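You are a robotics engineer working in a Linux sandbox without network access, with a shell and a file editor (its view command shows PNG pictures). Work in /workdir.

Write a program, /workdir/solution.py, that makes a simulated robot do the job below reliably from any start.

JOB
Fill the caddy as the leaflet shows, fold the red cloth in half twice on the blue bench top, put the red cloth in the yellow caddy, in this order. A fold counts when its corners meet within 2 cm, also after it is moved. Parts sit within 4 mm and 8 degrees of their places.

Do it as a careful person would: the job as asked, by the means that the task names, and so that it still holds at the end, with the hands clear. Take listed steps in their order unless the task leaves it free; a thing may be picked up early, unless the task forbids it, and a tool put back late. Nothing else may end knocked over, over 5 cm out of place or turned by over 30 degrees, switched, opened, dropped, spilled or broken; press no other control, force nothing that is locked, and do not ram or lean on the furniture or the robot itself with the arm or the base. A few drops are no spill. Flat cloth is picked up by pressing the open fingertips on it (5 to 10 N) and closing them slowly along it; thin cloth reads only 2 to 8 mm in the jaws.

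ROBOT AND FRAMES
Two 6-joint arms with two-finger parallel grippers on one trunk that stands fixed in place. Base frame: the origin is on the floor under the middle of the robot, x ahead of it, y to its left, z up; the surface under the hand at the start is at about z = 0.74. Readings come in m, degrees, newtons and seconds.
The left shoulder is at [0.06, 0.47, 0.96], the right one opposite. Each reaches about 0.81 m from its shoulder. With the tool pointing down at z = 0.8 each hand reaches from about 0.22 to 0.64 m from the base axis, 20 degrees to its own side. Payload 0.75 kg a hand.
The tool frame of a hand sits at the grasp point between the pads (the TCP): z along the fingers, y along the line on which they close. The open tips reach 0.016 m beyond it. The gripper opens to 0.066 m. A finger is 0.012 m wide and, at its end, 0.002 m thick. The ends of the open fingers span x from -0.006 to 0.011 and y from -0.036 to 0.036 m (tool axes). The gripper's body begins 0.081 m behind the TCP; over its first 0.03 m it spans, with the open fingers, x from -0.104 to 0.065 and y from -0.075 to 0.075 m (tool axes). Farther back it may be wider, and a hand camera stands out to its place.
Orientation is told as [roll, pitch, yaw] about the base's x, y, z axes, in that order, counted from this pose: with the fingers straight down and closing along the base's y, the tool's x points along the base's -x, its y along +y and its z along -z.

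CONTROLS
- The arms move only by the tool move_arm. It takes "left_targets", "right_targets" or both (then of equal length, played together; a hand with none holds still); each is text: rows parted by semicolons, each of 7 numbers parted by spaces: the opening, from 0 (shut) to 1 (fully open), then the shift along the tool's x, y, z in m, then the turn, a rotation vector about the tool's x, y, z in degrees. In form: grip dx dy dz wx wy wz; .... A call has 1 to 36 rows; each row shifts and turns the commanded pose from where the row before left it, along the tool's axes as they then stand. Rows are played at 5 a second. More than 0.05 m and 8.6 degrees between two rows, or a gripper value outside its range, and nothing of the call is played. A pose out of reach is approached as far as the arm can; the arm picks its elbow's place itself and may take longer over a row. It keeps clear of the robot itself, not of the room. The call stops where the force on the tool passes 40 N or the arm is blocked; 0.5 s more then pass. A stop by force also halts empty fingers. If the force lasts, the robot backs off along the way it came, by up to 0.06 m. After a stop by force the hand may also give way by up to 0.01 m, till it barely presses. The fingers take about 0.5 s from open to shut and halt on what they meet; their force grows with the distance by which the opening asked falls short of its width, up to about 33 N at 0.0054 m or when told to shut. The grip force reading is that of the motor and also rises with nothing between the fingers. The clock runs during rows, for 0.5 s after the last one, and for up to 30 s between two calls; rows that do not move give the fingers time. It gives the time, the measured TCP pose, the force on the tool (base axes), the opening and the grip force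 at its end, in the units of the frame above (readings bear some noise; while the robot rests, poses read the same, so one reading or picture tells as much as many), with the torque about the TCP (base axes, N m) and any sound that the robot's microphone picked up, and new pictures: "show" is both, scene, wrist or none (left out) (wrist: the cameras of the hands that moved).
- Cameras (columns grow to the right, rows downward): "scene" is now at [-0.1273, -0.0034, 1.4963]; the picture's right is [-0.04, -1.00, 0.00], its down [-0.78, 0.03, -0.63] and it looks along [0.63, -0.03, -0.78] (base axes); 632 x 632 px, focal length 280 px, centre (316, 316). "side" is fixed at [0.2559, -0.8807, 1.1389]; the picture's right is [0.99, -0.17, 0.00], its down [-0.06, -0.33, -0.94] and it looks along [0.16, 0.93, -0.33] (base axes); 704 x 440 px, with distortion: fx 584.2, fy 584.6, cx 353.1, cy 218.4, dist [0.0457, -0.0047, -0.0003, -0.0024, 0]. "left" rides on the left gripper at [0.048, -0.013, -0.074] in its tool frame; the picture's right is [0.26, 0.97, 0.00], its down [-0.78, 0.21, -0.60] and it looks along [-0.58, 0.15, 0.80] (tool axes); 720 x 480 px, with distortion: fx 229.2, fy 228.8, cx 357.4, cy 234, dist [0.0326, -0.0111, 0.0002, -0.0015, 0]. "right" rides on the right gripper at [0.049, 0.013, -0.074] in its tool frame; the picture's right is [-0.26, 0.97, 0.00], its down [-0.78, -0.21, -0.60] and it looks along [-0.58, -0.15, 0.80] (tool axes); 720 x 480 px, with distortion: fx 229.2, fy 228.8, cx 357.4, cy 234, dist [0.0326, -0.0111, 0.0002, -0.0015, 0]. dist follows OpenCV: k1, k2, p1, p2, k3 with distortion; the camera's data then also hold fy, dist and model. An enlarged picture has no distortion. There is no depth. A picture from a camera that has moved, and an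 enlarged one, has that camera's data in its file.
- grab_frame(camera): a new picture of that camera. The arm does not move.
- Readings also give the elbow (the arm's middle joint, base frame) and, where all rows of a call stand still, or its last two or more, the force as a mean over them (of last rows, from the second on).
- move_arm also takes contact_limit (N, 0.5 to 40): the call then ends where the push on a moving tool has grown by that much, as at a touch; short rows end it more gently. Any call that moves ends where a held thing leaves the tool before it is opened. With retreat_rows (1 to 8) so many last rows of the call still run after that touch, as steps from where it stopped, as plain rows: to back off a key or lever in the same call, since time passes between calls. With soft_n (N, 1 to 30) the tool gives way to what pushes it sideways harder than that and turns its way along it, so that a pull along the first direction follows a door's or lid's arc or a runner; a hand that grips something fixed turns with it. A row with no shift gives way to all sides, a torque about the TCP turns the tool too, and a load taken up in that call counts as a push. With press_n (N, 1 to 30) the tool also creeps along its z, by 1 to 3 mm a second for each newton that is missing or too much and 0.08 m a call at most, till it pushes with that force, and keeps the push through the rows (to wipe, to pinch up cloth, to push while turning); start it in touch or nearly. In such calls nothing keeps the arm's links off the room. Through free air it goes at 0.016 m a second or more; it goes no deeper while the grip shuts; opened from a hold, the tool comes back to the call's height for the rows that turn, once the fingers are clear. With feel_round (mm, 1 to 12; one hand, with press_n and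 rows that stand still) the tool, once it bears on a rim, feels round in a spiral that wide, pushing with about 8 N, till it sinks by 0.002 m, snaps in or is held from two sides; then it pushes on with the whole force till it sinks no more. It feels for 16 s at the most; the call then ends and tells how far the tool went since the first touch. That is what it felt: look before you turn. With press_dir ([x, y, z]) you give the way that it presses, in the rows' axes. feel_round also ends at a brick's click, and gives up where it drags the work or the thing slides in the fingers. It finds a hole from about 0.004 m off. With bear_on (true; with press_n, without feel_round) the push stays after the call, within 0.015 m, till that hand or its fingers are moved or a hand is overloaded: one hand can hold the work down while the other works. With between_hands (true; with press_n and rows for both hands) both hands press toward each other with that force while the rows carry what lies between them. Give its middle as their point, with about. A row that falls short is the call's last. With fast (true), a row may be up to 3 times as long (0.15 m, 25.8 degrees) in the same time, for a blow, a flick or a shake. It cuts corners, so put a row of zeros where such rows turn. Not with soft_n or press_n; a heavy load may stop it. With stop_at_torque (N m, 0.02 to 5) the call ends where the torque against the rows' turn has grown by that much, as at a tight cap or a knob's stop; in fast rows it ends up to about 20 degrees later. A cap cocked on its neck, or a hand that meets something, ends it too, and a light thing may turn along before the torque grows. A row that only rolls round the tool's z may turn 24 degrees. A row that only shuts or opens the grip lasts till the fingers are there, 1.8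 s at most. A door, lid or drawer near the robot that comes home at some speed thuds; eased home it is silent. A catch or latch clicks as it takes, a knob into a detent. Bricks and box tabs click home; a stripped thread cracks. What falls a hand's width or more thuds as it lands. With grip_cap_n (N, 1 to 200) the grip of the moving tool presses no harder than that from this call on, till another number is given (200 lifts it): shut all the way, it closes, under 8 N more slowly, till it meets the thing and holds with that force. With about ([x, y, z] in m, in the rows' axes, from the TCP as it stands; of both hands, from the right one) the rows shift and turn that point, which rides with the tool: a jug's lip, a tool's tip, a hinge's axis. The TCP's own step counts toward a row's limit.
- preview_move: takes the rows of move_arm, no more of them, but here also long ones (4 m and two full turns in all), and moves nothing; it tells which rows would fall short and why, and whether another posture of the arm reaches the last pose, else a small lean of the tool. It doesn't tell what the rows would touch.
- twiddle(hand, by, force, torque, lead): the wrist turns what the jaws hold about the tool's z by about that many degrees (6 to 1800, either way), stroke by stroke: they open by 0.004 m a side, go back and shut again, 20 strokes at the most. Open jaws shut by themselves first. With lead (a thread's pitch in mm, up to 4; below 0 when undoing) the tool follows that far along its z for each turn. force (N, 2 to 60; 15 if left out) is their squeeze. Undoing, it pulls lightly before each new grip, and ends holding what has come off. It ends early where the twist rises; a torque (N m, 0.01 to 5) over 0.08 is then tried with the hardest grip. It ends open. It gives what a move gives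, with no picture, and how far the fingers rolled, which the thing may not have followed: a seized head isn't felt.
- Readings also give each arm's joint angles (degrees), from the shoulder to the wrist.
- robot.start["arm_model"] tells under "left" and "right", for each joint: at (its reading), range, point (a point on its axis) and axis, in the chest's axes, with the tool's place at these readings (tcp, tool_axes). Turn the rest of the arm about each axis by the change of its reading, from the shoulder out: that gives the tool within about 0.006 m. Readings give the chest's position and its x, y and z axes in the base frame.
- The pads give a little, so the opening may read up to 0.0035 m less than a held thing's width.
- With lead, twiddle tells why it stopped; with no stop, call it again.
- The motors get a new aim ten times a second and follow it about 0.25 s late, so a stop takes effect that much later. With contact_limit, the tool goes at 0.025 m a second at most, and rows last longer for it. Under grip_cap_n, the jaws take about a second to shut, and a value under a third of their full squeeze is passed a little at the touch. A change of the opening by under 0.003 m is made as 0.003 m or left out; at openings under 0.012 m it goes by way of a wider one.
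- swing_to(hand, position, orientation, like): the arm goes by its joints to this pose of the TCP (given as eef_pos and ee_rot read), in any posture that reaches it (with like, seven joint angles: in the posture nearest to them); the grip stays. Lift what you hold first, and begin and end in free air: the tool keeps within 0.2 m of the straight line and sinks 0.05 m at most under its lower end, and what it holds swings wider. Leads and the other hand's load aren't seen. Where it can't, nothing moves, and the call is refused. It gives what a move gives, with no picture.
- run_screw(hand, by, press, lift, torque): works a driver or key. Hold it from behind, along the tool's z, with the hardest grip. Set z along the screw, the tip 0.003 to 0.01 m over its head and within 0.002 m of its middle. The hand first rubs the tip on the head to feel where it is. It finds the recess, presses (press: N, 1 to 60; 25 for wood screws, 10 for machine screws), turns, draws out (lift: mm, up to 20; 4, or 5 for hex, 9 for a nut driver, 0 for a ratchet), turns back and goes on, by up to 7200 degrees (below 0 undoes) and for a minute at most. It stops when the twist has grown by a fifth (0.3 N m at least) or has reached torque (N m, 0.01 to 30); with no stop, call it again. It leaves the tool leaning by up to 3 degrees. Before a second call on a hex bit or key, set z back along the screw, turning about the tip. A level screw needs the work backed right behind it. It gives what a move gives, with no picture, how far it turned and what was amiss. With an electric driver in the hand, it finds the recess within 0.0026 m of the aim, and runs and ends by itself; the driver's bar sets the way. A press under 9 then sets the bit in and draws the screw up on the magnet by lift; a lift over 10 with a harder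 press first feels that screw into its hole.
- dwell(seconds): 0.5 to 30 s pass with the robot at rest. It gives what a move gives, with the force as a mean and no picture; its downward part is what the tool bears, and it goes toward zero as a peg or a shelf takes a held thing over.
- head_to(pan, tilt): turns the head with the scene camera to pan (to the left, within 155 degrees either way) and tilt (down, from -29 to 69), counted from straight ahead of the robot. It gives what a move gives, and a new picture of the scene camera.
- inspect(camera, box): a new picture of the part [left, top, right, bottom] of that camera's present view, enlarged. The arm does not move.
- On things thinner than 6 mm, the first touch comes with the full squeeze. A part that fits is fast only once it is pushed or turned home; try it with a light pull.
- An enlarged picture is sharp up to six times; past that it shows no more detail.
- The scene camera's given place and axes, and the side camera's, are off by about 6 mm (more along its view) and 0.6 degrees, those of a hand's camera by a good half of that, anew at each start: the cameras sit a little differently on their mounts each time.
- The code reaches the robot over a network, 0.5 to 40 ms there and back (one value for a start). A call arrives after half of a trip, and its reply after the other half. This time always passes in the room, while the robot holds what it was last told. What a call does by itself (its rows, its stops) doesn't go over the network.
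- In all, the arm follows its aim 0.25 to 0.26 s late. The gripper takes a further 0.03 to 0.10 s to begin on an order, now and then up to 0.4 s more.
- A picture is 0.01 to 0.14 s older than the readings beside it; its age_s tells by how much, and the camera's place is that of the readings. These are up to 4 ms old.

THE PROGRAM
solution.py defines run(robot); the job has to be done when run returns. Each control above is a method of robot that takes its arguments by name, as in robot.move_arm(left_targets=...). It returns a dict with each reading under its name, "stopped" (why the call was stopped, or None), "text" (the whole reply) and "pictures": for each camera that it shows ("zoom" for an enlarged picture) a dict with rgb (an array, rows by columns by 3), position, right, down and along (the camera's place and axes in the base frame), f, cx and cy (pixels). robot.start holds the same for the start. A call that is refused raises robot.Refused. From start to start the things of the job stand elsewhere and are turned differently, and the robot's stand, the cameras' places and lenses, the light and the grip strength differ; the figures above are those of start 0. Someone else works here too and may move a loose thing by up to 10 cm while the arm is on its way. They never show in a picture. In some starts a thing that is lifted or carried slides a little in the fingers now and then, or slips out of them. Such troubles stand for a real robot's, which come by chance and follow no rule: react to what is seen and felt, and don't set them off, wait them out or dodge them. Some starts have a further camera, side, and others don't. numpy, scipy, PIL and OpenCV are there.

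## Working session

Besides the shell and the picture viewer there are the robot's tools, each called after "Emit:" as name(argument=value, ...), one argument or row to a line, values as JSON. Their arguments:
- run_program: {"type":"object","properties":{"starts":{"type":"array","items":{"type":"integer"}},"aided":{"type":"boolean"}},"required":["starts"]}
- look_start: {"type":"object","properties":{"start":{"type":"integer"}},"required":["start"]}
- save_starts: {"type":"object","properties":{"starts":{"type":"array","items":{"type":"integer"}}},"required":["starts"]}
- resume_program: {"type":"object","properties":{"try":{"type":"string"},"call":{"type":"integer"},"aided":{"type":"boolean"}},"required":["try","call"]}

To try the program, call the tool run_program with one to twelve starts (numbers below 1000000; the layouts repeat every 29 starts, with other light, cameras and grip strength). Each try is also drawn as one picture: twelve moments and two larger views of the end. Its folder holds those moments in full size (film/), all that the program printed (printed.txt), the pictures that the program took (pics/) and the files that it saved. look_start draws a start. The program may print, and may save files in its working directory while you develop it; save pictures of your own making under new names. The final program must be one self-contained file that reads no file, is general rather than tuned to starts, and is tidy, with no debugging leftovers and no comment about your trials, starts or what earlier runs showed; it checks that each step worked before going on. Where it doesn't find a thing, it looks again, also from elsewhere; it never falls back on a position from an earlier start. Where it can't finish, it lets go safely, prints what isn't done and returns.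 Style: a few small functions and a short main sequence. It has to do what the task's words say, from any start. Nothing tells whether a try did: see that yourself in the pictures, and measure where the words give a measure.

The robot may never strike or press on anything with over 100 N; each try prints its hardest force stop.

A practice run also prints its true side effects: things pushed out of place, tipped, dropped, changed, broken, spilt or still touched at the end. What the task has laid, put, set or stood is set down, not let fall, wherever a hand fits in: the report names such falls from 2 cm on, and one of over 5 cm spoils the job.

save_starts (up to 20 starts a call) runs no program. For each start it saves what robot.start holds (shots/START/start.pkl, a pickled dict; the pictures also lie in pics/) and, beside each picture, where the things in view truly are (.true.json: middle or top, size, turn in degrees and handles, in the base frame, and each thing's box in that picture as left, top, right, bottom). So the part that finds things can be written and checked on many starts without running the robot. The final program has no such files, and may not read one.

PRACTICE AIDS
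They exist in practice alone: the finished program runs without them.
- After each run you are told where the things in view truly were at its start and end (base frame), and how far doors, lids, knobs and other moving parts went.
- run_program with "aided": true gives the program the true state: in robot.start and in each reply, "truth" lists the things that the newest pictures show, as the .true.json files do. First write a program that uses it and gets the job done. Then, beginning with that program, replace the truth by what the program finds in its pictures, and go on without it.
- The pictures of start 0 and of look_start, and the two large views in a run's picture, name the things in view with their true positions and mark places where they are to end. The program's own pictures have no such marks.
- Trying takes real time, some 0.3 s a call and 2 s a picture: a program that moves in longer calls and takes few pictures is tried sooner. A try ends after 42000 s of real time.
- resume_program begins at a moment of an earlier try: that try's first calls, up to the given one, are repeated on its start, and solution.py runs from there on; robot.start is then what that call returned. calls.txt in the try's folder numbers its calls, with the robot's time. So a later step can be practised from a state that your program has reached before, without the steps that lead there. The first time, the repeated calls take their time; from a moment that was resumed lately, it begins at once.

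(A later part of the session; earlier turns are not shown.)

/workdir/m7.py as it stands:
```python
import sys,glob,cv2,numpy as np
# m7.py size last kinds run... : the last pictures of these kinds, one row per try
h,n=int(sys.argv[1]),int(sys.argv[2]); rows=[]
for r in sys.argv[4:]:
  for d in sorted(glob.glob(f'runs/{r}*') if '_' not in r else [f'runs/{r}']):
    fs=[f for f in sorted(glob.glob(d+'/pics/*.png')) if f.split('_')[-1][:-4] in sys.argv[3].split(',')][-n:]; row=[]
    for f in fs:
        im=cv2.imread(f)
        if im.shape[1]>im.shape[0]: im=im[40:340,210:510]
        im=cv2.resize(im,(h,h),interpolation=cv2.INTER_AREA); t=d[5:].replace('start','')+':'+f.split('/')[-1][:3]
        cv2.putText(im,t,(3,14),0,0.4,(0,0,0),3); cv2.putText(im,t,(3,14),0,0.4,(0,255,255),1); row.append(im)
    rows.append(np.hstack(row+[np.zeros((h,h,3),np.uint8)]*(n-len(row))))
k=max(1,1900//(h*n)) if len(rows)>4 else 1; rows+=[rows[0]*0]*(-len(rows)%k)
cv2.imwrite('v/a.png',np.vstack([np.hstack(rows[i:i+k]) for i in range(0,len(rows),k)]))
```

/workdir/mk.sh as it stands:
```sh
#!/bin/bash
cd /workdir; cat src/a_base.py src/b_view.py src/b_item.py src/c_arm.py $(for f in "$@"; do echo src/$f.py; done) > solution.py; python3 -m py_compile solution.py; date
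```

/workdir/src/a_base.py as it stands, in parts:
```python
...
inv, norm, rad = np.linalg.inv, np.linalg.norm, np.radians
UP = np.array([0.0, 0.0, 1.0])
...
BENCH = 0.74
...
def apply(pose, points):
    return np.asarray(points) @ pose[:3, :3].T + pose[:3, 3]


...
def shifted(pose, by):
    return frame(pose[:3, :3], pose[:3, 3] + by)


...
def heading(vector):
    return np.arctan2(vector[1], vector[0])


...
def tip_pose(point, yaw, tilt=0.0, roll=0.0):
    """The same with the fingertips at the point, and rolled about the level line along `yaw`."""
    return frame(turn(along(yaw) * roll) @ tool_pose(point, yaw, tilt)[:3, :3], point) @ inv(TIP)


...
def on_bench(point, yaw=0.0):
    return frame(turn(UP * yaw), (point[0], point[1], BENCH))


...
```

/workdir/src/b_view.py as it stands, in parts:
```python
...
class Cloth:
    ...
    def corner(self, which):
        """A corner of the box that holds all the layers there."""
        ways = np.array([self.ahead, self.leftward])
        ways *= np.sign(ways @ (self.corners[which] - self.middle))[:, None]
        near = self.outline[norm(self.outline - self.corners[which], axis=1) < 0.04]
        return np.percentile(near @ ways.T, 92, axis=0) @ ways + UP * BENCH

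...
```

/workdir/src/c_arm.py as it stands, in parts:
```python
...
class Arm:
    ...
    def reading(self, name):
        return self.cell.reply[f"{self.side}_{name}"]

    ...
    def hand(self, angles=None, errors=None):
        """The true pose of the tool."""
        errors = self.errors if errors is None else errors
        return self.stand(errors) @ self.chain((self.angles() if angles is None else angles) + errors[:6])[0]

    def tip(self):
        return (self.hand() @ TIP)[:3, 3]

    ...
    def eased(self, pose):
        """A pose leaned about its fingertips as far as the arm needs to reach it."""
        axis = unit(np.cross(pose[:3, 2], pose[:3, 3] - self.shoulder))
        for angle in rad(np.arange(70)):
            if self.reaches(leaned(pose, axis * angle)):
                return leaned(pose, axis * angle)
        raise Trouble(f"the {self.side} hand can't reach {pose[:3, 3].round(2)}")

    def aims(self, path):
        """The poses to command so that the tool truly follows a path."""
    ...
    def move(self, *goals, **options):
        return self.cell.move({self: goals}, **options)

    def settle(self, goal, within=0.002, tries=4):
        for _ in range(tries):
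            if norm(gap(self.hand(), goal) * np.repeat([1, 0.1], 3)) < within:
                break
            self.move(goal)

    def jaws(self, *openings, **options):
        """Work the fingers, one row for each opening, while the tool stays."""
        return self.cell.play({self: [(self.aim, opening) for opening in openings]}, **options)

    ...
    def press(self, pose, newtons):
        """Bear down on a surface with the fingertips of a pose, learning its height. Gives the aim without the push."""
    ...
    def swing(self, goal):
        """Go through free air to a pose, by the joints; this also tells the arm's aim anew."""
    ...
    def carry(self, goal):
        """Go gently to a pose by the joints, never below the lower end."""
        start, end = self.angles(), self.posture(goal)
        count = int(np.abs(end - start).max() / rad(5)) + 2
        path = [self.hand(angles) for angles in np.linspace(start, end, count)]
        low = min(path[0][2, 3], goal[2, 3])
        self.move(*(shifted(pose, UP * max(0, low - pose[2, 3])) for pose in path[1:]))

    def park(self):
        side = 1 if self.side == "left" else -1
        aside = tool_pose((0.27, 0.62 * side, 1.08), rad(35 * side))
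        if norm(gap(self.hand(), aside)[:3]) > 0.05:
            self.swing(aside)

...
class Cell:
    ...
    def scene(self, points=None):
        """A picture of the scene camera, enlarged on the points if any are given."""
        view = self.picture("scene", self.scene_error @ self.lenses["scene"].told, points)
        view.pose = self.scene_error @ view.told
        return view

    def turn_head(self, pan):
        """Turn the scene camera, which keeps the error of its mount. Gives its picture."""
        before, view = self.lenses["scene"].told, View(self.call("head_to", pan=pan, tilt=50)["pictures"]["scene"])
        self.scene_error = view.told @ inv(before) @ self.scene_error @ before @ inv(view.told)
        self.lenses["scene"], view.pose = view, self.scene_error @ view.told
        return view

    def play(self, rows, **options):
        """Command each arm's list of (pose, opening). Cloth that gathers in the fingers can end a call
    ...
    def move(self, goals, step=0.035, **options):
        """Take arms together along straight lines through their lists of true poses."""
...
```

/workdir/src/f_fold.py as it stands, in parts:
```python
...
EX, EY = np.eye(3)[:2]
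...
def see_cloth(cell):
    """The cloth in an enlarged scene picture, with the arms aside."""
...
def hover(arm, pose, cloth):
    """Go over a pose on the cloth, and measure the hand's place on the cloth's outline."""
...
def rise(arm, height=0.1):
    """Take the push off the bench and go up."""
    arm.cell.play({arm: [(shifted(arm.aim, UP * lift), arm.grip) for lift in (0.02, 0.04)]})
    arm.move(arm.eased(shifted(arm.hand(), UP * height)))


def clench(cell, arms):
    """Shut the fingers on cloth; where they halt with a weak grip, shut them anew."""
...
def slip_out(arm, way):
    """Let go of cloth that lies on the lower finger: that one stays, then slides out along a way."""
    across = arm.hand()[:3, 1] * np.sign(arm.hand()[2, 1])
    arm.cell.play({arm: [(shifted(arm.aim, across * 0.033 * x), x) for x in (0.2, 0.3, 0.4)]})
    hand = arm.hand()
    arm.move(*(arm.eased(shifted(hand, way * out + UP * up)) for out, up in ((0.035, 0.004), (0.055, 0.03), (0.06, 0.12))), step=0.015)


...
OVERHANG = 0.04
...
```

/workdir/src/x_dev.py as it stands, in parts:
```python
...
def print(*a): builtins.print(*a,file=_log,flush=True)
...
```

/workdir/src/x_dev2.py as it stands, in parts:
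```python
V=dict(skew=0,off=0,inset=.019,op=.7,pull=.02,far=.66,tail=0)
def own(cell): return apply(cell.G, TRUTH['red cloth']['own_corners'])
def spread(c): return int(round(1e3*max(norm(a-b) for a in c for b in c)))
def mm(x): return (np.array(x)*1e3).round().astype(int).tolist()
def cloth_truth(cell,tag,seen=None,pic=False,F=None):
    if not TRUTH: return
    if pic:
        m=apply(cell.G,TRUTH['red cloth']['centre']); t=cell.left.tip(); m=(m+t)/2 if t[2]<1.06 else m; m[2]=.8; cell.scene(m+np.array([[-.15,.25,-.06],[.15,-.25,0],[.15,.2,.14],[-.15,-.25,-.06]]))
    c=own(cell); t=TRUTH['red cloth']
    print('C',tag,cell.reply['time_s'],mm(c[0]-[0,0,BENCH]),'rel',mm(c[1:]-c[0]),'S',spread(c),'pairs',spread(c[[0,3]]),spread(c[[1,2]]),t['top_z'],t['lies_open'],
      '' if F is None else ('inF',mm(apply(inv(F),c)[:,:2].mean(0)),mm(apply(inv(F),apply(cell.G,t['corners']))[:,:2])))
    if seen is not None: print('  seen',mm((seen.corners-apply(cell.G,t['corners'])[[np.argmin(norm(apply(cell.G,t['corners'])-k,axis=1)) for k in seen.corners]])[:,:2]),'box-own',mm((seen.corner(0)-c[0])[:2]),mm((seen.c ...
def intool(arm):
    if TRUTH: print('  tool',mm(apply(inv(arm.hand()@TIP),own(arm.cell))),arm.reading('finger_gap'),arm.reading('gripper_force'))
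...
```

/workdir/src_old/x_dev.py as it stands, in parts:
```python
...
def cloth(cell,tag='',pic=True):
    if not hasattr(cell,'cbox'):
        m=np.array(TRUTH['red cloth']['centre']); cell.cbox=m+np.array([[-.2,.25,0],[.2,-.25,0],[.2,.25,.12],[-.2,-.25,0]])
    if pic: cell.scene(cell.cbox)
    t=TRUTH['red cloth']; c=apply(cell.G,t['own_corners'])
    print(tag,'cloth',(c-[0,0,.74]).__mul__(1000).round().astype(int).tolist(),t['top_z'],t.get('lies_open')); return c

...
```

```bash
cd /workdir && sed -i 's|s=pickle.load(open(f"/workdir/runs/{kw.pop(.state.,name)}/state.pkl",.rb.))|s=pickle.load(open(f"/workdir/runs/{kw.pop('"'"'state'"'"',name)}/{kw.pop('"'"'file'"'"','"'"'state'"'"')}.pkl","rb"))|' src/x_dev.py && grep -n "pickle.load(open(f" src/x_dev.py | cut -c1-200
cat > src/h1.py <<'E'
def jog(cell,op=.5,lean=20,inx=.04,yaw=0):
    arm=cell.left; cloth=see_cloth(cell); c=own(cell)
    way=-cloth.leftward
    p=c[1]*[1,1,0]+UP*BENCH+cloth.ahead*inx-way*.02
    # fingers side by side; the tips trail, so that they overhang the edge
    P=tip_pose(p,heading(way),-rad(lean)) if yaw==0 else tip_pose(p,heading(cloth.ahead),0,rad(lean))
    arm.swing(arm.eased(shifted(P,UP*.1))); arm.jaws(op)
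    arm.press(P,3); base=arm.aim
    for d in (.025,.04,.055,.07):
        d0=d-.015 if d>.03 else 0
        cell.play({arm:[(shifted(base,way*x),op) for x in np.arange(d0+.003,d+.0001,.003)]})
        cloth_truth(cell,f'j{d}',pic=d in(.04,.07)); print('  tip',mm(arm.tip()-own(cell)[0]))
    cell.play({arm:[(shifted(base,way*.055),op)]}); rise(arm); see_cloth(cell)
E
./mk.sh d_fill e_haul f_fold x_dev x_dev2 h1 r4; rm -f q/*; cat > queue.txt <<'E'
[('069_start12',dict(f='jog',file='state2',inx=.025)),('069_start22',dict(f='jog',file='state2',op=0,yaw=1,inx=.03))]
E
python3 -c "import solution" && rm -f log.txt
```

```text
58:    cell=Cell(types.SimpleNamespace(start=pickle.load(open(f"/workdir/shots/{name.split('start')[1]}/start.pkl",'rb')))); cell.robot,cell.reply=robot,robot.start
59:    s=pickle.load(open(f"/workdir/runs/{kw.pop('state',name)}/{kw.pop('file','state')}.pkl","rb")); cell.caddy,cell.G,cell.scene_error=s['caddy'],s['G'],s['se']
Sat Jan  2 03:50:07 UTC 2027
```

Emit:
resume_program(
  try="069_start12",
  call=139,
  aided=true,
)

```text
start 12: the program ran to its end; ended at 214 s after 13 calls; force stops 1, the hardest at 40 N; side effects: tap cloth is still touched; picture: runs/070_start12/film.png
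truly, at the start (base frame, m): red capped bottle middle [0.269, -0.446, 0.782], turned -63.0 degrees; green capped bottle middle [0.274, -0.356, 0.782], turned -107.0 degrees; blue capped bottle middle [0.263, -0.554, 0.782], turned -49.0 degrees; purple capped bottle middle [0.42, -0.227, 0.782], turned 9.0 degrees; small spirit bottle middle [0.35, -0.222, 0.785], turned 122.0 degrees; thermometer case middle [0.643, -0.229, 0.807], turned -94.0 degrees; black labelling marker middle [0.646, -0.181, 0.807], turned -94.0 degrees; red cloth middle [0.415, 0.072, 0.741], its own corners [[0.259, 0.269, 0.741], [0.263, -0.113, 0.742], [0.562, -0.119, 0.741], [0.558, 0.263, 0.741]], 100% lying open; blue bench top top [0.56, -0.095, 0.74], turned -90.0 degrees; yellow caddy top [0.467, -0.477, 0.745], turned 75.0 degrees; yellow caddy middle [0.474, -0.45, 0.757], turned 75.0 degrees; leaflet middle [0.682, 0.089, 0.873], turned -89.0 degrees; pen stand middle [0.645, -0.205, 0.755], turned -94.0 degrees
truly, at the end (base frame, m): red capped bottle middle [0.269, -0.446, 0.782], turned -63.0 degrees; green capped bottle middle [0.274, -0.356, 0.782], turned -107.0 degrees; blue capped bottle middle [0.263, -0.554, 0.782], turned -49.0 degrees; purple capped bottle middle [0.42, -0.227, 0.782], turned 9.0 degrees; small spirit bottle middle [0.35, -0.222, 0.785], turned 122.0 degrees; thermometer case middle [0.643, -0.229, 0.807], turned -94.0 degrees; black labelling marker middle [0.646, -0.181, 0.807], turned -94.0 degrees; red cloth middle [0.374, 0.307, 0.747], its own corners [[0.29, 0.387, 0.744], [0.312, 0.391, 0.741], [0.323, 0.385, 0.752], [0.303, 0.376, 0.741]], 25% lying open; blue bench top top [0.56, -0.095, 0.74], turned -90.0 degrees; yellow caddy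 top [0.467, -0.477, 0.745], turned 75.0 degrees; yellow caddy middle [0.474, -0.45, 0.757], turned 75.0 degrees
```

Emit:
resume_program(
  try="069_start22",
  call=82,
  aided=true,
)

```text
start 22: the program ran to its end; ended at 133 s after 23 calls; force stops 0; side effects: none; picture: runs/071_start22/film.png
truly, at the start (base frame, m): red capped bottle middle [0.297, -0.306, 0.782], turned -107.0 degrees; green capped bottle middle [0.274, -0.135, 0.782], turned -90.0 degrees; blue capped bottle middle [0.319, -0.209, 0.782], turned -173.0 degrees; purple capped bottle middle [0.34, -0.522, 0.782], turned 178.0 degrees; small spirit bottle middle [0.29, -0.4, 0.785], turned 161.0 degrees; thermometer case middle [0.663, -0.127, 0.807], turned -81.0 degrees; black labelling marker middle [0.655, -0.08, 0.807], turned -81.0 degrees; red cloth middle [0.388, 0.114, 0.741], its own corners [[0.209, 0.29, 0.741], [0.261, -0.089, 0.742], [0.558, -0.057, 0.741], [0.506, 0.321, 0.741]], 100% lying open; blue bench top top [0.56, 0.005, 0.74], turned -90.0 degrees; yellow caddy top [0.554, -0.321, 0.745], turned 172.0 degrees; yellow caddy middle [0.526, -0.317, 0.757], turned 172.0 degrees; pen stand middle [0.659, -0.104, 0.755], turned -81.0 degrees; leaflet middle [0.727, 0.201, 0.873], turned -99.0 degrees
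truly, at the end (base frame, m): red capped bottle middle [0.297, -0.306, 0.782], turned -107.0 degrees; green capped bottle middle [0.274, -0.135, 0.782], turned -90.0 degrees; blue capped bottle middle [0.319, -0.209, 0.782], turned -173.0 degrees; purple capped bottle middle [0.34, -0.522, 0.782], turned 178.0 degrees; small spirit bottle middle [0.29, -0.4, 0.785], turned 161.0 degrees; thermometer case middle [0.663, -0.127, 0.807], turned -81.0 degrees; black labelling marker middle [0.655, -0.08, 0.807], turned -81.0 degrees; red cloth middle [0.369, 0.253, 0.745], its own corners [[0.285, 0.334, 0.743], [0.297, 0.353, 0.741], [0.317, 0.337, 0.747], [0.296, 0.323, 0.741]], 28% lying open; blue bench top top [0.56, 0.005, 0.74], turned -90.0 degrees; yellow caddy top [0.554, -0.321, 0.745], turned 172.0 degrees
```

```bash
cd /workdir && cat > c2.sh <<'E'
#!/bin/bash
# c2.sh 'runs' regex width
for r in $1; do for d in /workdir/runs/${r}_*; do echo "== $(basename $d)"; grep -E "$2" $d/log.txt | uniq | sed "s/, /,/g; s/  */ /g; s/\],\[/ /g; s/[][]//g" | cut -c1-${3:-100}; done; done
E
chmod +x c2.sh; ./c2.sh "070 071" '^(C|STOP|  tip|Trou|solution)' 110; python3 m7.py 400 4 zoom 070 071
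```

```text
== 070_start12
C see 200.4 302,403,3 rel 16,24,-2 29,14,3 12,-11,-2 S 35 pairs 16 17 0.785 0.26 
C j0.025 209.5 302,403,3 rel 16,24,-2 29,14,4 12,-11,-2 S 35 pairs 16 17 0.781 0.26 
 tip 43,37,-1
C j0.04 211.0 301,401,3 rel 18,15,-2 29,10,9 12,-11,-2 S 32 pairs 16 16 0.779 0.25 
 tip 45,23,-1
C j0.055 212.6 298,396,4 rel 22,7,-3 33,1,8 13,-10,-3 S 34 pairs 17 17 0.777 0.25 
 tip 48,15,-2
STOP 214.0 stopped in row 5 (left hand): the force on the tool passed its limit at 40 N (the readings are from
== 071_start22
C see 112.4 302,371,3 rel 14,21,-2 35,7,4 9,-12,-2 S 36 pairs 15 26 0.768 0.28 
C j0.025 123.4 302,371,3 rel 14,17,-1 34,0,10 9,-12,-2 S 35 pairs 15 28 0.77 0.28 
 tip 42,16,-4
C j0.04 125.0 301,362,3 rel 15,12,-2 34,-6,10 10,-11,-2 S 36 pairs 15 29 0.771 0.27 
 tip 42,10,-3
C j0.055 126.5 301,350,3 rel 14,11,-2 34,-6,10 10,-12,-2 S 36 pairs 16 29 0.771 0.28 
 tip 42,10,-3
C j0.07 128.1 300,334,3 rel 15,12,-2 35,-5,10 11,-11,-2 S 37 pairs 16 29 0.771 0.28 
 tip 43,11,-3
C see 133.1 300,334,3 rel 12,19,-2 32,3,4 11,-11,-2 S 32 pairs 16 26 0.768 0.28 
```

View /workdir/v/a.png

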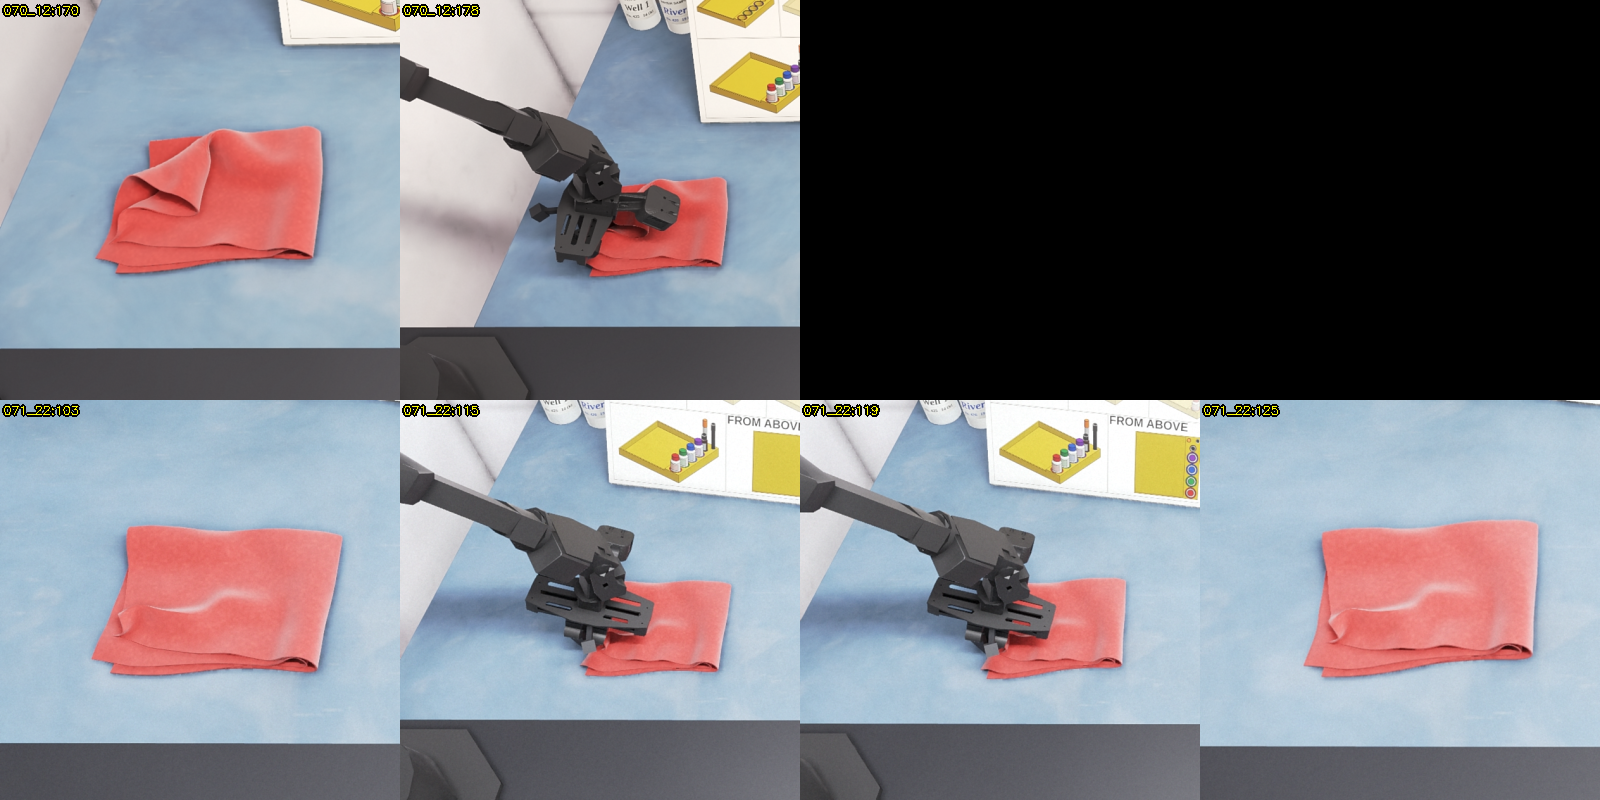

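```bash
cd /workdir && cat > src/h2.py <<'E'
V.update(gx=.045,tab=.024,r0=35,r1=15,h1=.014,extra=.008,ex=0,x0=.31,top=.92)
def edge_pose(strip,back,height,opening):
    pose=tip_pose((V['gx'],back-V['tab'],height),0,0,-rad(V['r0']))
    return strip@shifted(pose,-pose[:3,1]*opening/2)
def to_edge(cell):
    arm,cloth=cell.left,see_cloth(cell)
    brink=apply(cell.G,[.4,V['by']+.615,.74])[1]
    touch=tip_pose((cloth.depth/2,-OVERHANG-.022,.003),np.pi/2)
    strip=on_bench(cloth.corner(0),heading(cloth.ahead))
    hover(arm,strip@touch,cloth); arm.press(strip@touch,4)
    strip=on_bench((V['x0'],brink+OVERHANG))
    arm.move(shifted(strip,-EY*.08)@touch,strip@touch,step=.015)
    rise(arm); inF(cell,'slid',strip)
    return strip,cloth
def inF(cell,tag,F,pic=False):
    if pic:
        cell.scene(apply(F,[[-.03,.03,0],[.2,-.42,0],[.2,.03,.2],[-.03,-.42,0]]))
    c=apply(inv(F),own(cell)); print('F',tag,mm(c[[0,3,1,2]]),'d',mm((c[[0,3]].mean(0)-c[[1,2]].mean(0))[:2]),'S',spread(c),cell.left.reading('finger_gap'))
def fold2(cell,**kw):
    V.update(kw); arm=cell.left
    strip,cloth=to_edge(cell); cell.turn_head(25)
    arm.carry(arm.eased(edge_pose(strip,.04,.06,.066)))
    arm.move(arm.eased(edge_pose(strip,.04,-.026,.066)),step=.02)
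    arm.move(edge_pose(strip,0,-.026,.066),step=.015); arm.settle(edge_pose(strip,0,-.026,.066))
    hs,os=np.linspace((-.026,.066),(.002,.016),9)[1:].T
    cell.play({arm:list(zip(arm.aims([edge_pose(strip,0,h,o) for h,o in zip(hs,os)]),os/.066))})
    arm.jaws(0); clench(cell,[arm]); inF(cell,'shut',strip); intool(arm)
    L=cloth.width; A=L/2-V['tab']
    def at(s,h,roll,off=np.zeros(3)): return strip@tip_pose(np.array([V['gx'],-L/2-A*s,A*h])+off,0,0,rad(roll))
    r0,r1=V['r0'],V['r1']; k=V['top']/.92
    arm.move(at(-.99,.08,-r0),at(-.9,.22,-r0),at(-.6,.55*k,-r0*.6),at(-.3,.8*k,-r0*.3),at(0,.92*k,0),step=.02); inF(cell,'apex',strip,1)
    arm.move(at(.3,.8*k,r1*.4),at(.55,.57*k,r1*.8),step=.02); inF(cell,'mid',strip,1)
    c=apply(inv(strip),own(cell)); off=(c[[1,2]].mean(0)-[0,-L,0])*[1,1,0]+[V['ex'],V['extra'],0]
    end=at(1,V['h1']/A,r1,off)
    arm.move(at(.8,.33,r1,off*.8),at(.96,.07+V['h1']/A,r1,off),end,step=.015); arm.settle(end,.002,2)
    inF(cell,'laid',strip,1); intool(arm); print('tip',mm(apply(inv(strip),arm.tip())))
    if r1<=25:
        cell.play({arm:[(arm.aim,x) for x in (.2,.4,.6,.8,1)]}); inF(cell,'open',strip)
        arm.move(shifted(arm.hand(),np.array([0,-.012,.004])),shifted(arm.hand(),np.array([0,-.02,.04])),shifted(arm.hand(),UP*.12),step=.02)
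    else:
        slip_out(arm,-EY)
    arm.park(); inF(cell,'end',strip,1)
E
./mk.sh d_fill e_haul f_fold x_dev x_dev2 h2 r4; rm -f q/*; cat > queue.txt <<'E'
[('069_start16',dict(f='fold2',by=.005)),('069_start22',dict(f='fold2',by=.005,gx=.06)),('069_start15',dict(f='fold2',by=.005,gx=.03,r1=45))]
E
python3 -c "import solution" && rm -f log.txt
```

```text
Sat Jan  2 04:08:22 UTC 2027
```

Emit:
resume_program(
  try="069_start16",
  call=57,
  aided=true,
)

```text
start 16: the program ran to its end; ended at 85 s after 6 calls; force stops 0; side effects: none; picture: runs/072_start16/film.png
truly, at the start (base frame, m): red capped bottle middle [0.245, -0.377, 0.782], turned -179.0 degrees; green capped bottle middle [0.29, -0.186, 0.782], turned -55.0 degrees; blue capped bottle middle [0.268, -0.467, 0.782], turned 67.0 degrees; purple capped bottle middle [0.285, -0.256, 0.782], turned -70.0 degrees; small spirit bottle middle [0.296, -0.33, 0.785], turned 51.0 degrees; thermometer case middle [0.594, -0.124, 0.807], turned -88.0 degrees; black labelling marker middle [0.593, -0.076, 0.807], turned -88.0 degrees; red cloth middle [0.383, 0.118, 0.741], its own corners [[0.239, 0.324, 0.741], [0.221, -0.058, 0.742], [0.518, -0.081, 0.741], [0.537, 0.3, 0.741]], 100% lying open; blue bench top top [0.56, 0.005, 0.74], turned -90.0 degrees; yellow caddy top [0.521, -0.32, 0.745], turned -121.0 degrees; yellow caddy middle [0.507, -0.344, 0.757], turned -121.0 degrees; pen stand middle [0.593, -0.1, 0.755], turned -88.0 degrees; leaflet middle [0.765, 0.106, 0.873], turned -94.0 degrees
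truly, at the end (base frame, m): red capped bottle middle [0.245, -0.377, 0.782], turned -179.0 degrees; green capped bottle middle [0.29, -0.186, 0.782], turned -55.0 degrees; blue capped bottle middle [0.268, -0.467, 0.782], turned 67.0 degrees; purple capped bottle middle [0.285, -0.256, 0.782], turned -70.0 degrees; small spirit bottle middle [0.296, -0.33, 0.785], turned 51.0 degrees; thermometer case middle [0.594, -0.124, 0.807], turned -88.0 degrees; black labelling marker middle [0.593, -0.076, 0.807], turned -88.0 degrees; red cloth middle [0.368, 0.222, 0.742], its own corners [[0.304, 0.422, 0.743], [0.29, 0.04, 0.744], [0.3, 0.034, 0.741], [0.306, 0.411, 0.741]], 52% lying open; blue bench top top [0.56, 0.005, 0.74], turned -90.0 degrees; yellow caddy top [0.521, -0.32, 0.745], turned -121.0 degrees; leaflet middle [0.765, 0.106, 0.873], turned -94.0 degrees
```

Emit:
resume_program(
  try="069_start22",
  call=50,
  aided=true,
)

```text
start 22: the program ran to its end; ended at 117 s after 33 calls; force stops 0; side effects: none; picture: runs/073_start22/film.png
truly, at the start (base frame, m): red capped bottle middle [0.297, -0.306, 0.782], turned -107.0 degrees; green capped bottle middle [0.274, -0.135, 0.782], turned -90.0 degrees; blue capped bottle middle [0.319, -0.209, 0.782], turned -173.0 degrees; purple capped bottle middle [0.34, -0.522, 0.782], turned 178.0 degrees; small spirit bottle middle [0.29, -0.4, 0.785], turned 161.0 degrees; thermometer case middle [0.663, -0.127, 0.807], turned -81.0 degrees; black labelling marker middle [0.655, -0.08, 0.807], turned -81.0 degrees; red cloth middle [0.388, 0.114, 0.741], its own corners [[0.209, 0.29, 0.741], [0.261, -0.089, 0.742], [0.558, -0.057, 0.741], [0.506, 0.321, 0.741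]], 100% lying open; blue bench top top [0.56, 0.005, 0.74], turned -90.0 degrees; yellow caddy top [0.554, -0.321, 0.745], turned 172.0 degrees; yellow caddy middle [0.526, -0.317, 0.757], turned 172.0 degrees; pen stand middle [0.659, -0.104, 0.755], turned -81.0 degrees; leaflet middle [0.727, 0.201, 0.873], turned -99.0 degrees
truly, at the end (base frame, m): red capped bottle middle [0.297, -0.306, 0.782], turned -107.0 degrees; green capped bottle middle [0.274, -0.135, 0.782], turned -90.0 degrees; blue capped bottle middle [0.319, -0.209, 0.782], turned -173.0 degrees; purple capped bottle middle [0.34, -0.522, 0.782], turned 178.0 degrees; small spirit bottle middle [0.29, -0.4, 0.785], turned 161.0 degrees; thermometer case middle [0.663, -0.127, 0.807], turned -81.0 degrees; black labelling marker middle [0.655, -0.08, 0.807], turned -81.0 degrees; red cloth middle [0.376, 0.427, 0.742], its own corners [[0.29, 0.623, 0.743], [0.316, 0.243, 0.744], [0.324, 0.234, 0.741], [0.297, 0.607, 0.741]], 52% lying open; blue bench top top [0.56, 0.005, 0.74], turned -90.0 degrees; yellow caddy top [0.554, -0.321, 0.745], turned 172.0 degrees
```

Emit:
resume_program(
  try="069_start15",
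  call=53,
  aided=true,
)

```text
start 15: the program ran to its end; ended at 117 s after 31 calls; force stops 0; side effects: none; picture: runs/074_start15/film.png
truly, at the start (base frame, m): red capped bottle middle [0.269, -0.39, 0.782], turned 78.0 degrees; green capped bottle middle [0.504, -0.156, 0.782], turned 27.0 degrees; blue capped bottle middle [0.258, -0.124, 0.782], turned -127.0 degrees; purple capped bottle middle [0.266, -0.27, 0.782], turned -100.0 degrees; small spirit bottle middle [0.333, -0.142, 0.785], turned -177.0 degrees; thermometer case middle [0.601, -0.099, 0.807], turned -97.0 degrees; black labelling marker middle [0.606, -0.051, 0.807], turned -97.0 degrees; red cloth middle [0.405, 0.165, 0.741], its own corners [[0.226, 0.342, 0.741], [0.277, -0.037, 0.742], [0.574, -0.007, 0.741], [0.524, 0.372, 0.741]], 100% lying open; blue bench top top [0.56, 0.005, 0.74], turned -90.0 degrees; yellow caddy top [0.47, -0.416, 0.745], turned 52.0 degrees; pen stand middle [0.603, -0.075, 0.755], turned -97.0 degrees; yellow caddy middle [0.487, -0.394, 0.757], turned 52.0 degrees; leaflet middle [0.772, 0.074, 0.873], turned -85.0 degrees
truly, at the end (base frame, m): red capped bottle middle [0.269, -0.39, 0.782], turned 78.0 degrees; green capped bottle middle [0.504, -0.156, 0.782], turned 27.0 degrees; blue capped bottle middle [0.258, -0.124, 0.782], turned -127.0 degrees; purple capped bottle middle [0.266, -0.27, 0.782], turned -100.0 degrees; small spirit bottle middle [0.333, -0.142, 0.785], turned -177.0 degrees; thermometer case middle [0.601, -0.099, 0.807], turned -97.0 degrees; black labelling marker middle [0.606, -0.051, 0.807], turned -97.0 degrees; red cloth middle [0.369, 0.372, 0.746], its own corners [[0.31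, 0.276, 0.744], [0.296, 0.281, 0.744], [0.305, 0.269, 0.741], [0.306, 0.303, 0.746]], 27% lying open; blue bench top top [0.56, 0.005, 0.74], turned -90.0 degrees; yellow caddy top [0.47, -0.416, 0.745], turned 52.0 degrees
```

```bash
cd /workdir && ./c2.sh "072 073 074" '^(F |STOP|  tool|tip|Trou|solution|\w*Error)' 110; python3 m7.py 400 4 zoom 072 073 074
```

```text
== 072_start16
== 073_start22
F slid -4,-37,3 3,-53,1 20,-417,4 28,-426,1 d -25,377 S 390 0.066
F shut -4,-37,3 3,-53,1 20,-417,4 28,-426,1 d -25,377 S 390 0.0
 tool 65,-4,11 40,-317,227 32,-323,235 58,-16,22 0.0 23.3
F apex -4,-37,3 3,-53,1 20,-417,4 28,-426,1 d -25,377 S 390 0.0
F mid -4,-37,3 3,-53,1 20,-417,4 28,-426,1 d -25,377 S 390 0.0
F laid -4,-37,3 3,-53,1 20,-417,4 28,-426,1 d -25,377 S 390 0.0
 tool 87,339,102 65,-28,3 57,-38,4 80,323,100 0.0 23.5
tip 85,-390,14
F open -4,-37,3 3,-53,1 20,-417,4 28,-426,1 d -25,377 S 390 0.066
F end -4,-37,3 3,-53,1 20,-417,4 28,-426,1 d -25,377 S 390 0.066
== 074_start15
F slid 1,-2,2 8,-20,1 -5,-383,3 4,-393,1 d 5,377 S 391 0.0659
F shut 3,-19,32 10,-23,13 -6,-377,3 4,-390,1 d 8,362 S 372 0.0029
 tool 27,-3,-23 36,-282,204 26,-291,213 20,4,-5 0.0029 25.8
F apex 4,-197,181 11,-192,163 -6,-376,3 3,-388,1 d 9,187 S 262 0.0026
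F mid 3,-309,115 10,-294,106 -7,-376,3 3,-388,1 d 8,80 S 141 0.0024
F laid 1,-370,24 8,-353,21 -9,-377,3 1,-390,1 d 9,22 S 43 0.0026
 tool 27,-5,-21 37,-25,-11 27,-36,-19 20,4,-7 0.0026 26.1
tip 28,-351,13
F end 4,-383,4 0,-356,6 -10,-378,4 -1,-390,1 d 8,14 S 34 0.0262
```

View /workdir/v/a.png

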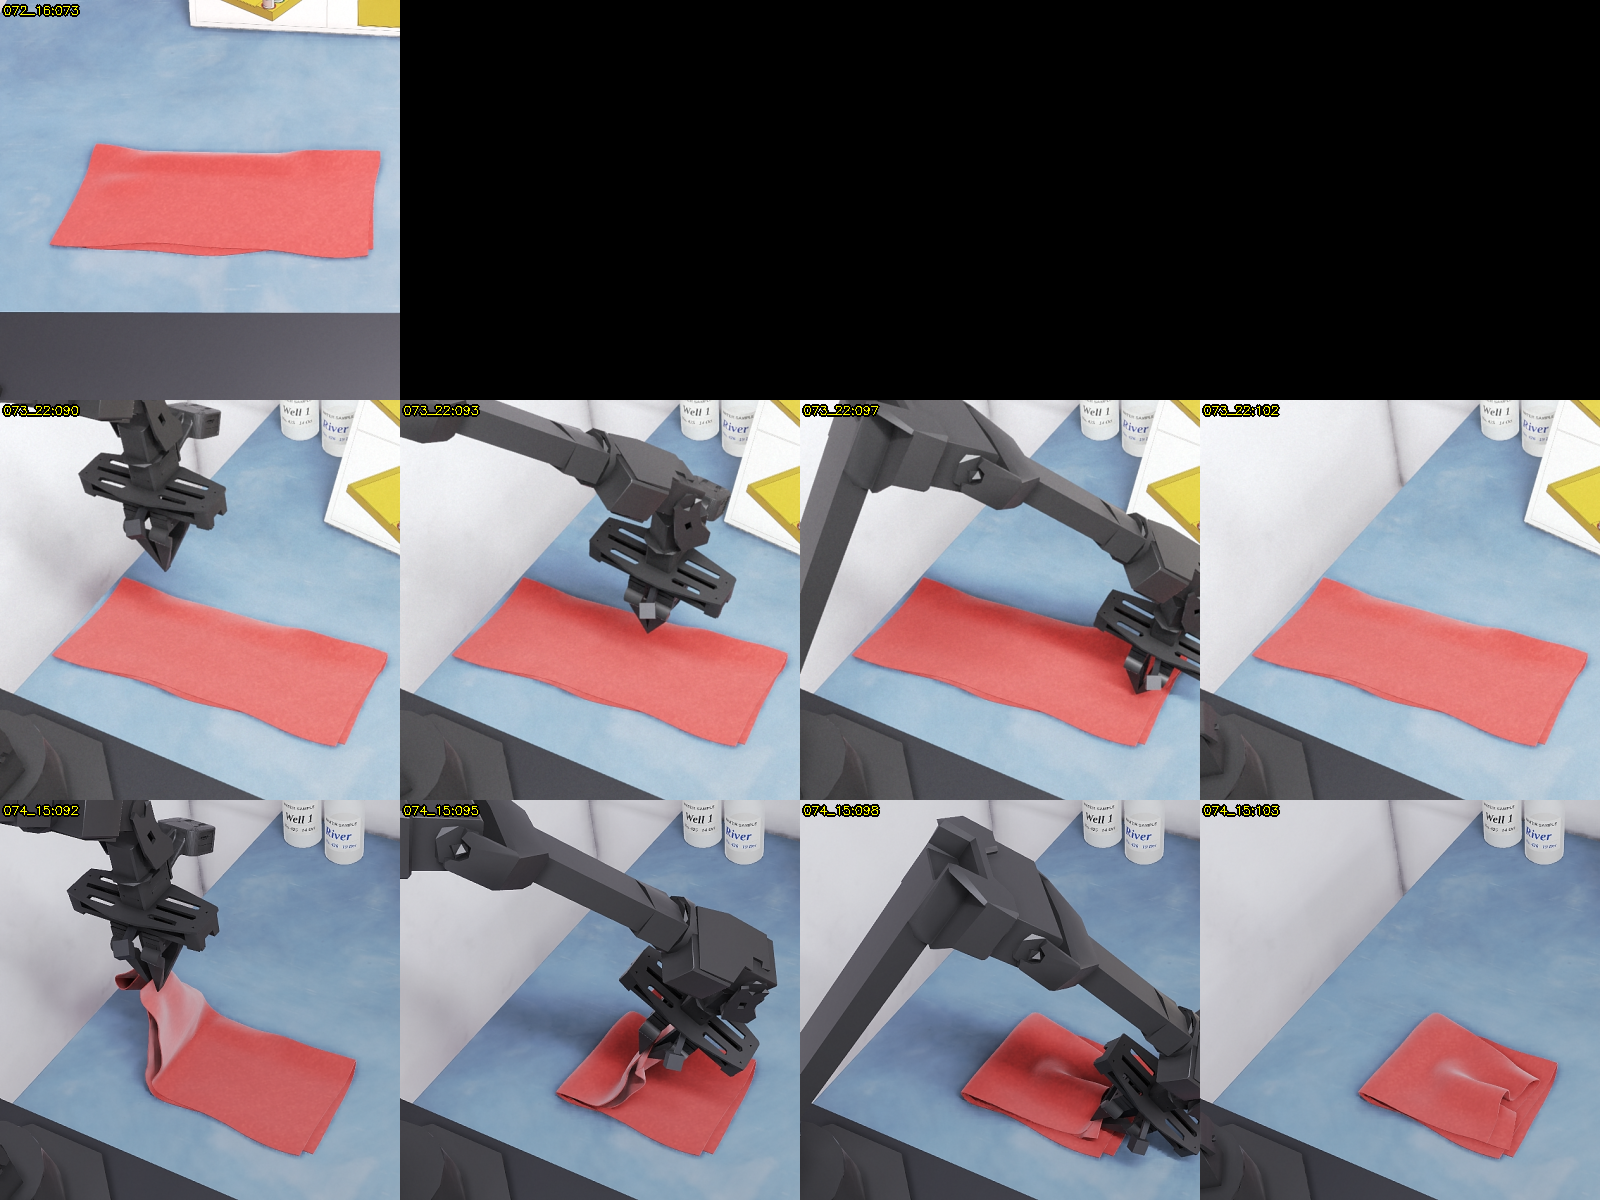

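```bash
cd /workdir && tail -n 8 runs/072_start16/log.txt | cut -c1-160; cat runs/073_start22/log.txt | head -8 | cut -c1-170; cat runs/074_start15/log.txt | head -8 | cut -c1-170;  grep -h sight runs/069_*/log.txt | cut -c1-70 | awk '{printf "%s %s/%s; ", substr($2,1,1),$3,$4}'
```

```text
                ~~~~~~~^^^^^^
  File "solution.py", line 1558, in to_edge
    hover(arm,strip@touch,cloth); arm.press(strip@touch,4)
    ~~~~~^^^^^^^^^^^^^^^^^^^^^^^
  File "solution.py", line 1215, in hover
    raise Trouble("the cloth isn't where it was")
<run_path>.Trouble: the cloth isn't where it was

JOB 1 069_start22 {'f': 'fold2', 'by': 0.005, 'gx': 0.06}
C see 73.3 [322, 399, 3] rel [[-30, -381, 1], [-23, -389, -2], [3, -16, -2]] S 390 pairs 16 11 0.759 0.51 
  seen [[0, 0], [6, -6], [2, 2], [8, 7]] box-own [-4, 0] [-3, -6] size [151, 388] -3
sight left 47 152 [ 1.3 -0.8 -2.3 -0.3 -0.2 -0.3]
F slid [[-4, -37, 3], [3, -53, 1], [20, -417, 4], [28, -426, 1]] d [-25, 377] S 390 0.066
F shut [[-4, -37, 3], [3, -53, 1], [20, -417, 4], [28, -426, 1]] d [-25, 377] S 390 0.0
  tool [[65, -4, 11], [40, -317, 227], [32, -323, 235], [58, -16, 22]] 0.0 23.3
F apex [[-4, -37, 3], [3, -53, 1], [20, -417, 4], [28, -426, 1]] d [-25, 377] S 390 0.0
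JOB 2 069_start15 {'f': 'fold2', 'by': 0.005, 'gx': 0.03, 'r1': 45}
C see 73.6 [309, 435, 3] rel [[-3, -383, 0], [5, -393, -2], [8, -18, -2]] S 393 pairs 20 14 0.757 0.52 
  seen [[-4, -1], [-3, 0], [6, 2], [6, 8]] box-own [-6, -2] [-5, -11] size [154, 392] 1
sight left 48 160 [ 0.8 -1.8 -3.5 -0.4 -0.3 -0.2]
F slid [[1, -2, 2], [8, -20, 1], [-5, -383, 3], [4, -393, 1]] d [5, 377] S 391 0.0659
F shut [[3, -19, 32], [10, -23, 13], [-6, -377, 3], [4, -390, 1]] d [8, 362] S 372 0.0029
  tool [[27, -3, -23], [36, -282, 204], [26, -291, 213], [20, 4, -5]] 0.0029 25.8
F apex [[4, -197, 181], [11, -192, 163], [-6, -376, 3], [3, -388, 1]] d [9, 187] S 262 0.0026
l 134/185; r 132/185; l 119/157; l 66/128; l 124/181; r 139/181; l 120/155; l 33/129; l 126/179; r 123/179; l 120/160; l 55/128; l 122/180; r 127/180; l 119/158; l 87/147; l 133/187; r 138/187; l 120/154; l 55/131; l 118/185; r 132/185; l 124/160; l 53/153; l 102/177; r 123/177; l 117/151; l 69/139; l 131/189; r 133/189; l 132/166; l 68/142; l 129/185; r 141/185; l 119/154; l 66/141; l 120/181; r 124/181; l 119/153; l 55/146; l 129/187; r 140/187; l 129/184; r 121/184; l 124/158; l 61/139; 
```

```bash
cd /workdir && python3 - <<'E'
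import re,numpy as np
for k in (6,16,22,15,12,21,28,19,23,14,9):
    out=[]
    for l in open(f'runs/069_start{k}/log.txt'):
        if l.startswith(('C see','C up')):
            c0=np.array(eval(re.search(r'\[.*?\]',l)[0])); rel=np.array(eval(re.search(r'\[\[.*?\]\]',l)[0])); c=np.vstack([c0,c0+rel])
            out.append((l.split()[1],c))
    for tag,c in out[1:3]:
        print(k,tag,'L',c[3]-c[0],'R',c[2]-c[1],'chords',np.linalg.norm(c[0]-c[1]).round(),np.linalg.norm(c[2]-c[3]).round(),'z',c[:,2],end=' | ')
    print()
E
python3 - <<'E'
import glob,cv2,numpy as np,re
rows=[]
for k in (6,16,22,15):
    fs=sorted(glob.glob(f'/workdir/runs/069_start{k}/pics/*_zoom.png'))
    fs=[f for f in fs if int(f[-12:-9])>26][:3]
    rows.append(np.vstack([cv2.resize(cv2.imread(f),(470,470),interpolation=cv2.INTER_AREA) for f in fs]))
cv2.imwrite('/workdir/v/a.png',np.hstack(rows))
E
```

```text
6 up L [ 15 -24  -5] R [  6 -11   1] chords 380.0 367.0 z [47 48 49 42] | 6 see L [  6 -17  -2] R [ 8 -9 -3] chords 384.0 376.0 z [3 4 1 1] | 
16 up L [22 -9 -7] R [ 3 -8  6] chords 381.0 380.0 z [63 52 58 56] | 16 see L [  2 -11  -2] R [10 -6 -3] chords 382.0 377.0 z [3 4 1 1] | 
22 up L [  1 -24  -5] R [  8 -10   1] chords 378.0 364.0 z [43 46 47 38] | 22 see L [  3 -16  -2] R [ 7 -8 -3] chords 382.0 374.0 z [3 4 1 1] | 
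15 up L [ 14 -23  -3] R [  6 -10   0] chords 381.0 368.0 z [45 56 56 42] | 15 see L [  8 -18  -2] R [  8 -10  -2] chords 383.0 375.0 z [3 3 1 1] | 
12 up L [  5 -24  -3] R [  3 -11   0] chords 379.0 366.0 z [43 43 43 40] | 12 see L [  6 -20   0] R [ 6 -9 -3] chords 383.0 372.0 z [1 4 1 1] | 
21 up L [  5 -24  -2] R [ 18 -14   0] chords 378.0 368.0 z [43 46 46 41] | 21 see L [  2 -23  -1] R [  6 -10  -3] chords 381.0 368.0 z [2 4 1 1] | 
28 up L [  7 -22  -6] R [ 2 -8  2] chords 380.0 367.0 z [44 55 57 38] | 28 see L [ 12 -13  -2] R [10 -8 -2] chords 383.0 378.0 z [3 3 1 1] | 
19 up L [ 25 -17 -17] R [ 31  -8 -22] chords 357.0 349.0 z [74 66 44 57] | 19 see L [  2 -13  -2] R [-3  4 -2] chords 381.0 364.0 z [3 3 1 1] | 
23 up L [31 -8 28] R [27 -2 43] chords 381.0 375.0 z [31 46 89 59] | 23 see L [ 48 -12   0] R [72 -8 -1] chords 382.0 379.0 z [1 2 1 1] | 
14 up L [ 52 -15  20] R [2 2 6] chords 380.0 368.0 z [47 48 54 67] | 14 see L [46  3  0] R [ 6  8 -3] chords 381.0 380.0 z [1 4 1 1] | 
9 up L [ 10 -26  14] R [ 12 -12   8] chords 378.0 364.0 z [44 80 88 58] | 9 see L [ 33 -18   0] R [ 46 -14  -1] chords 383.0 379.0 z [1 2 1 1] | 
```

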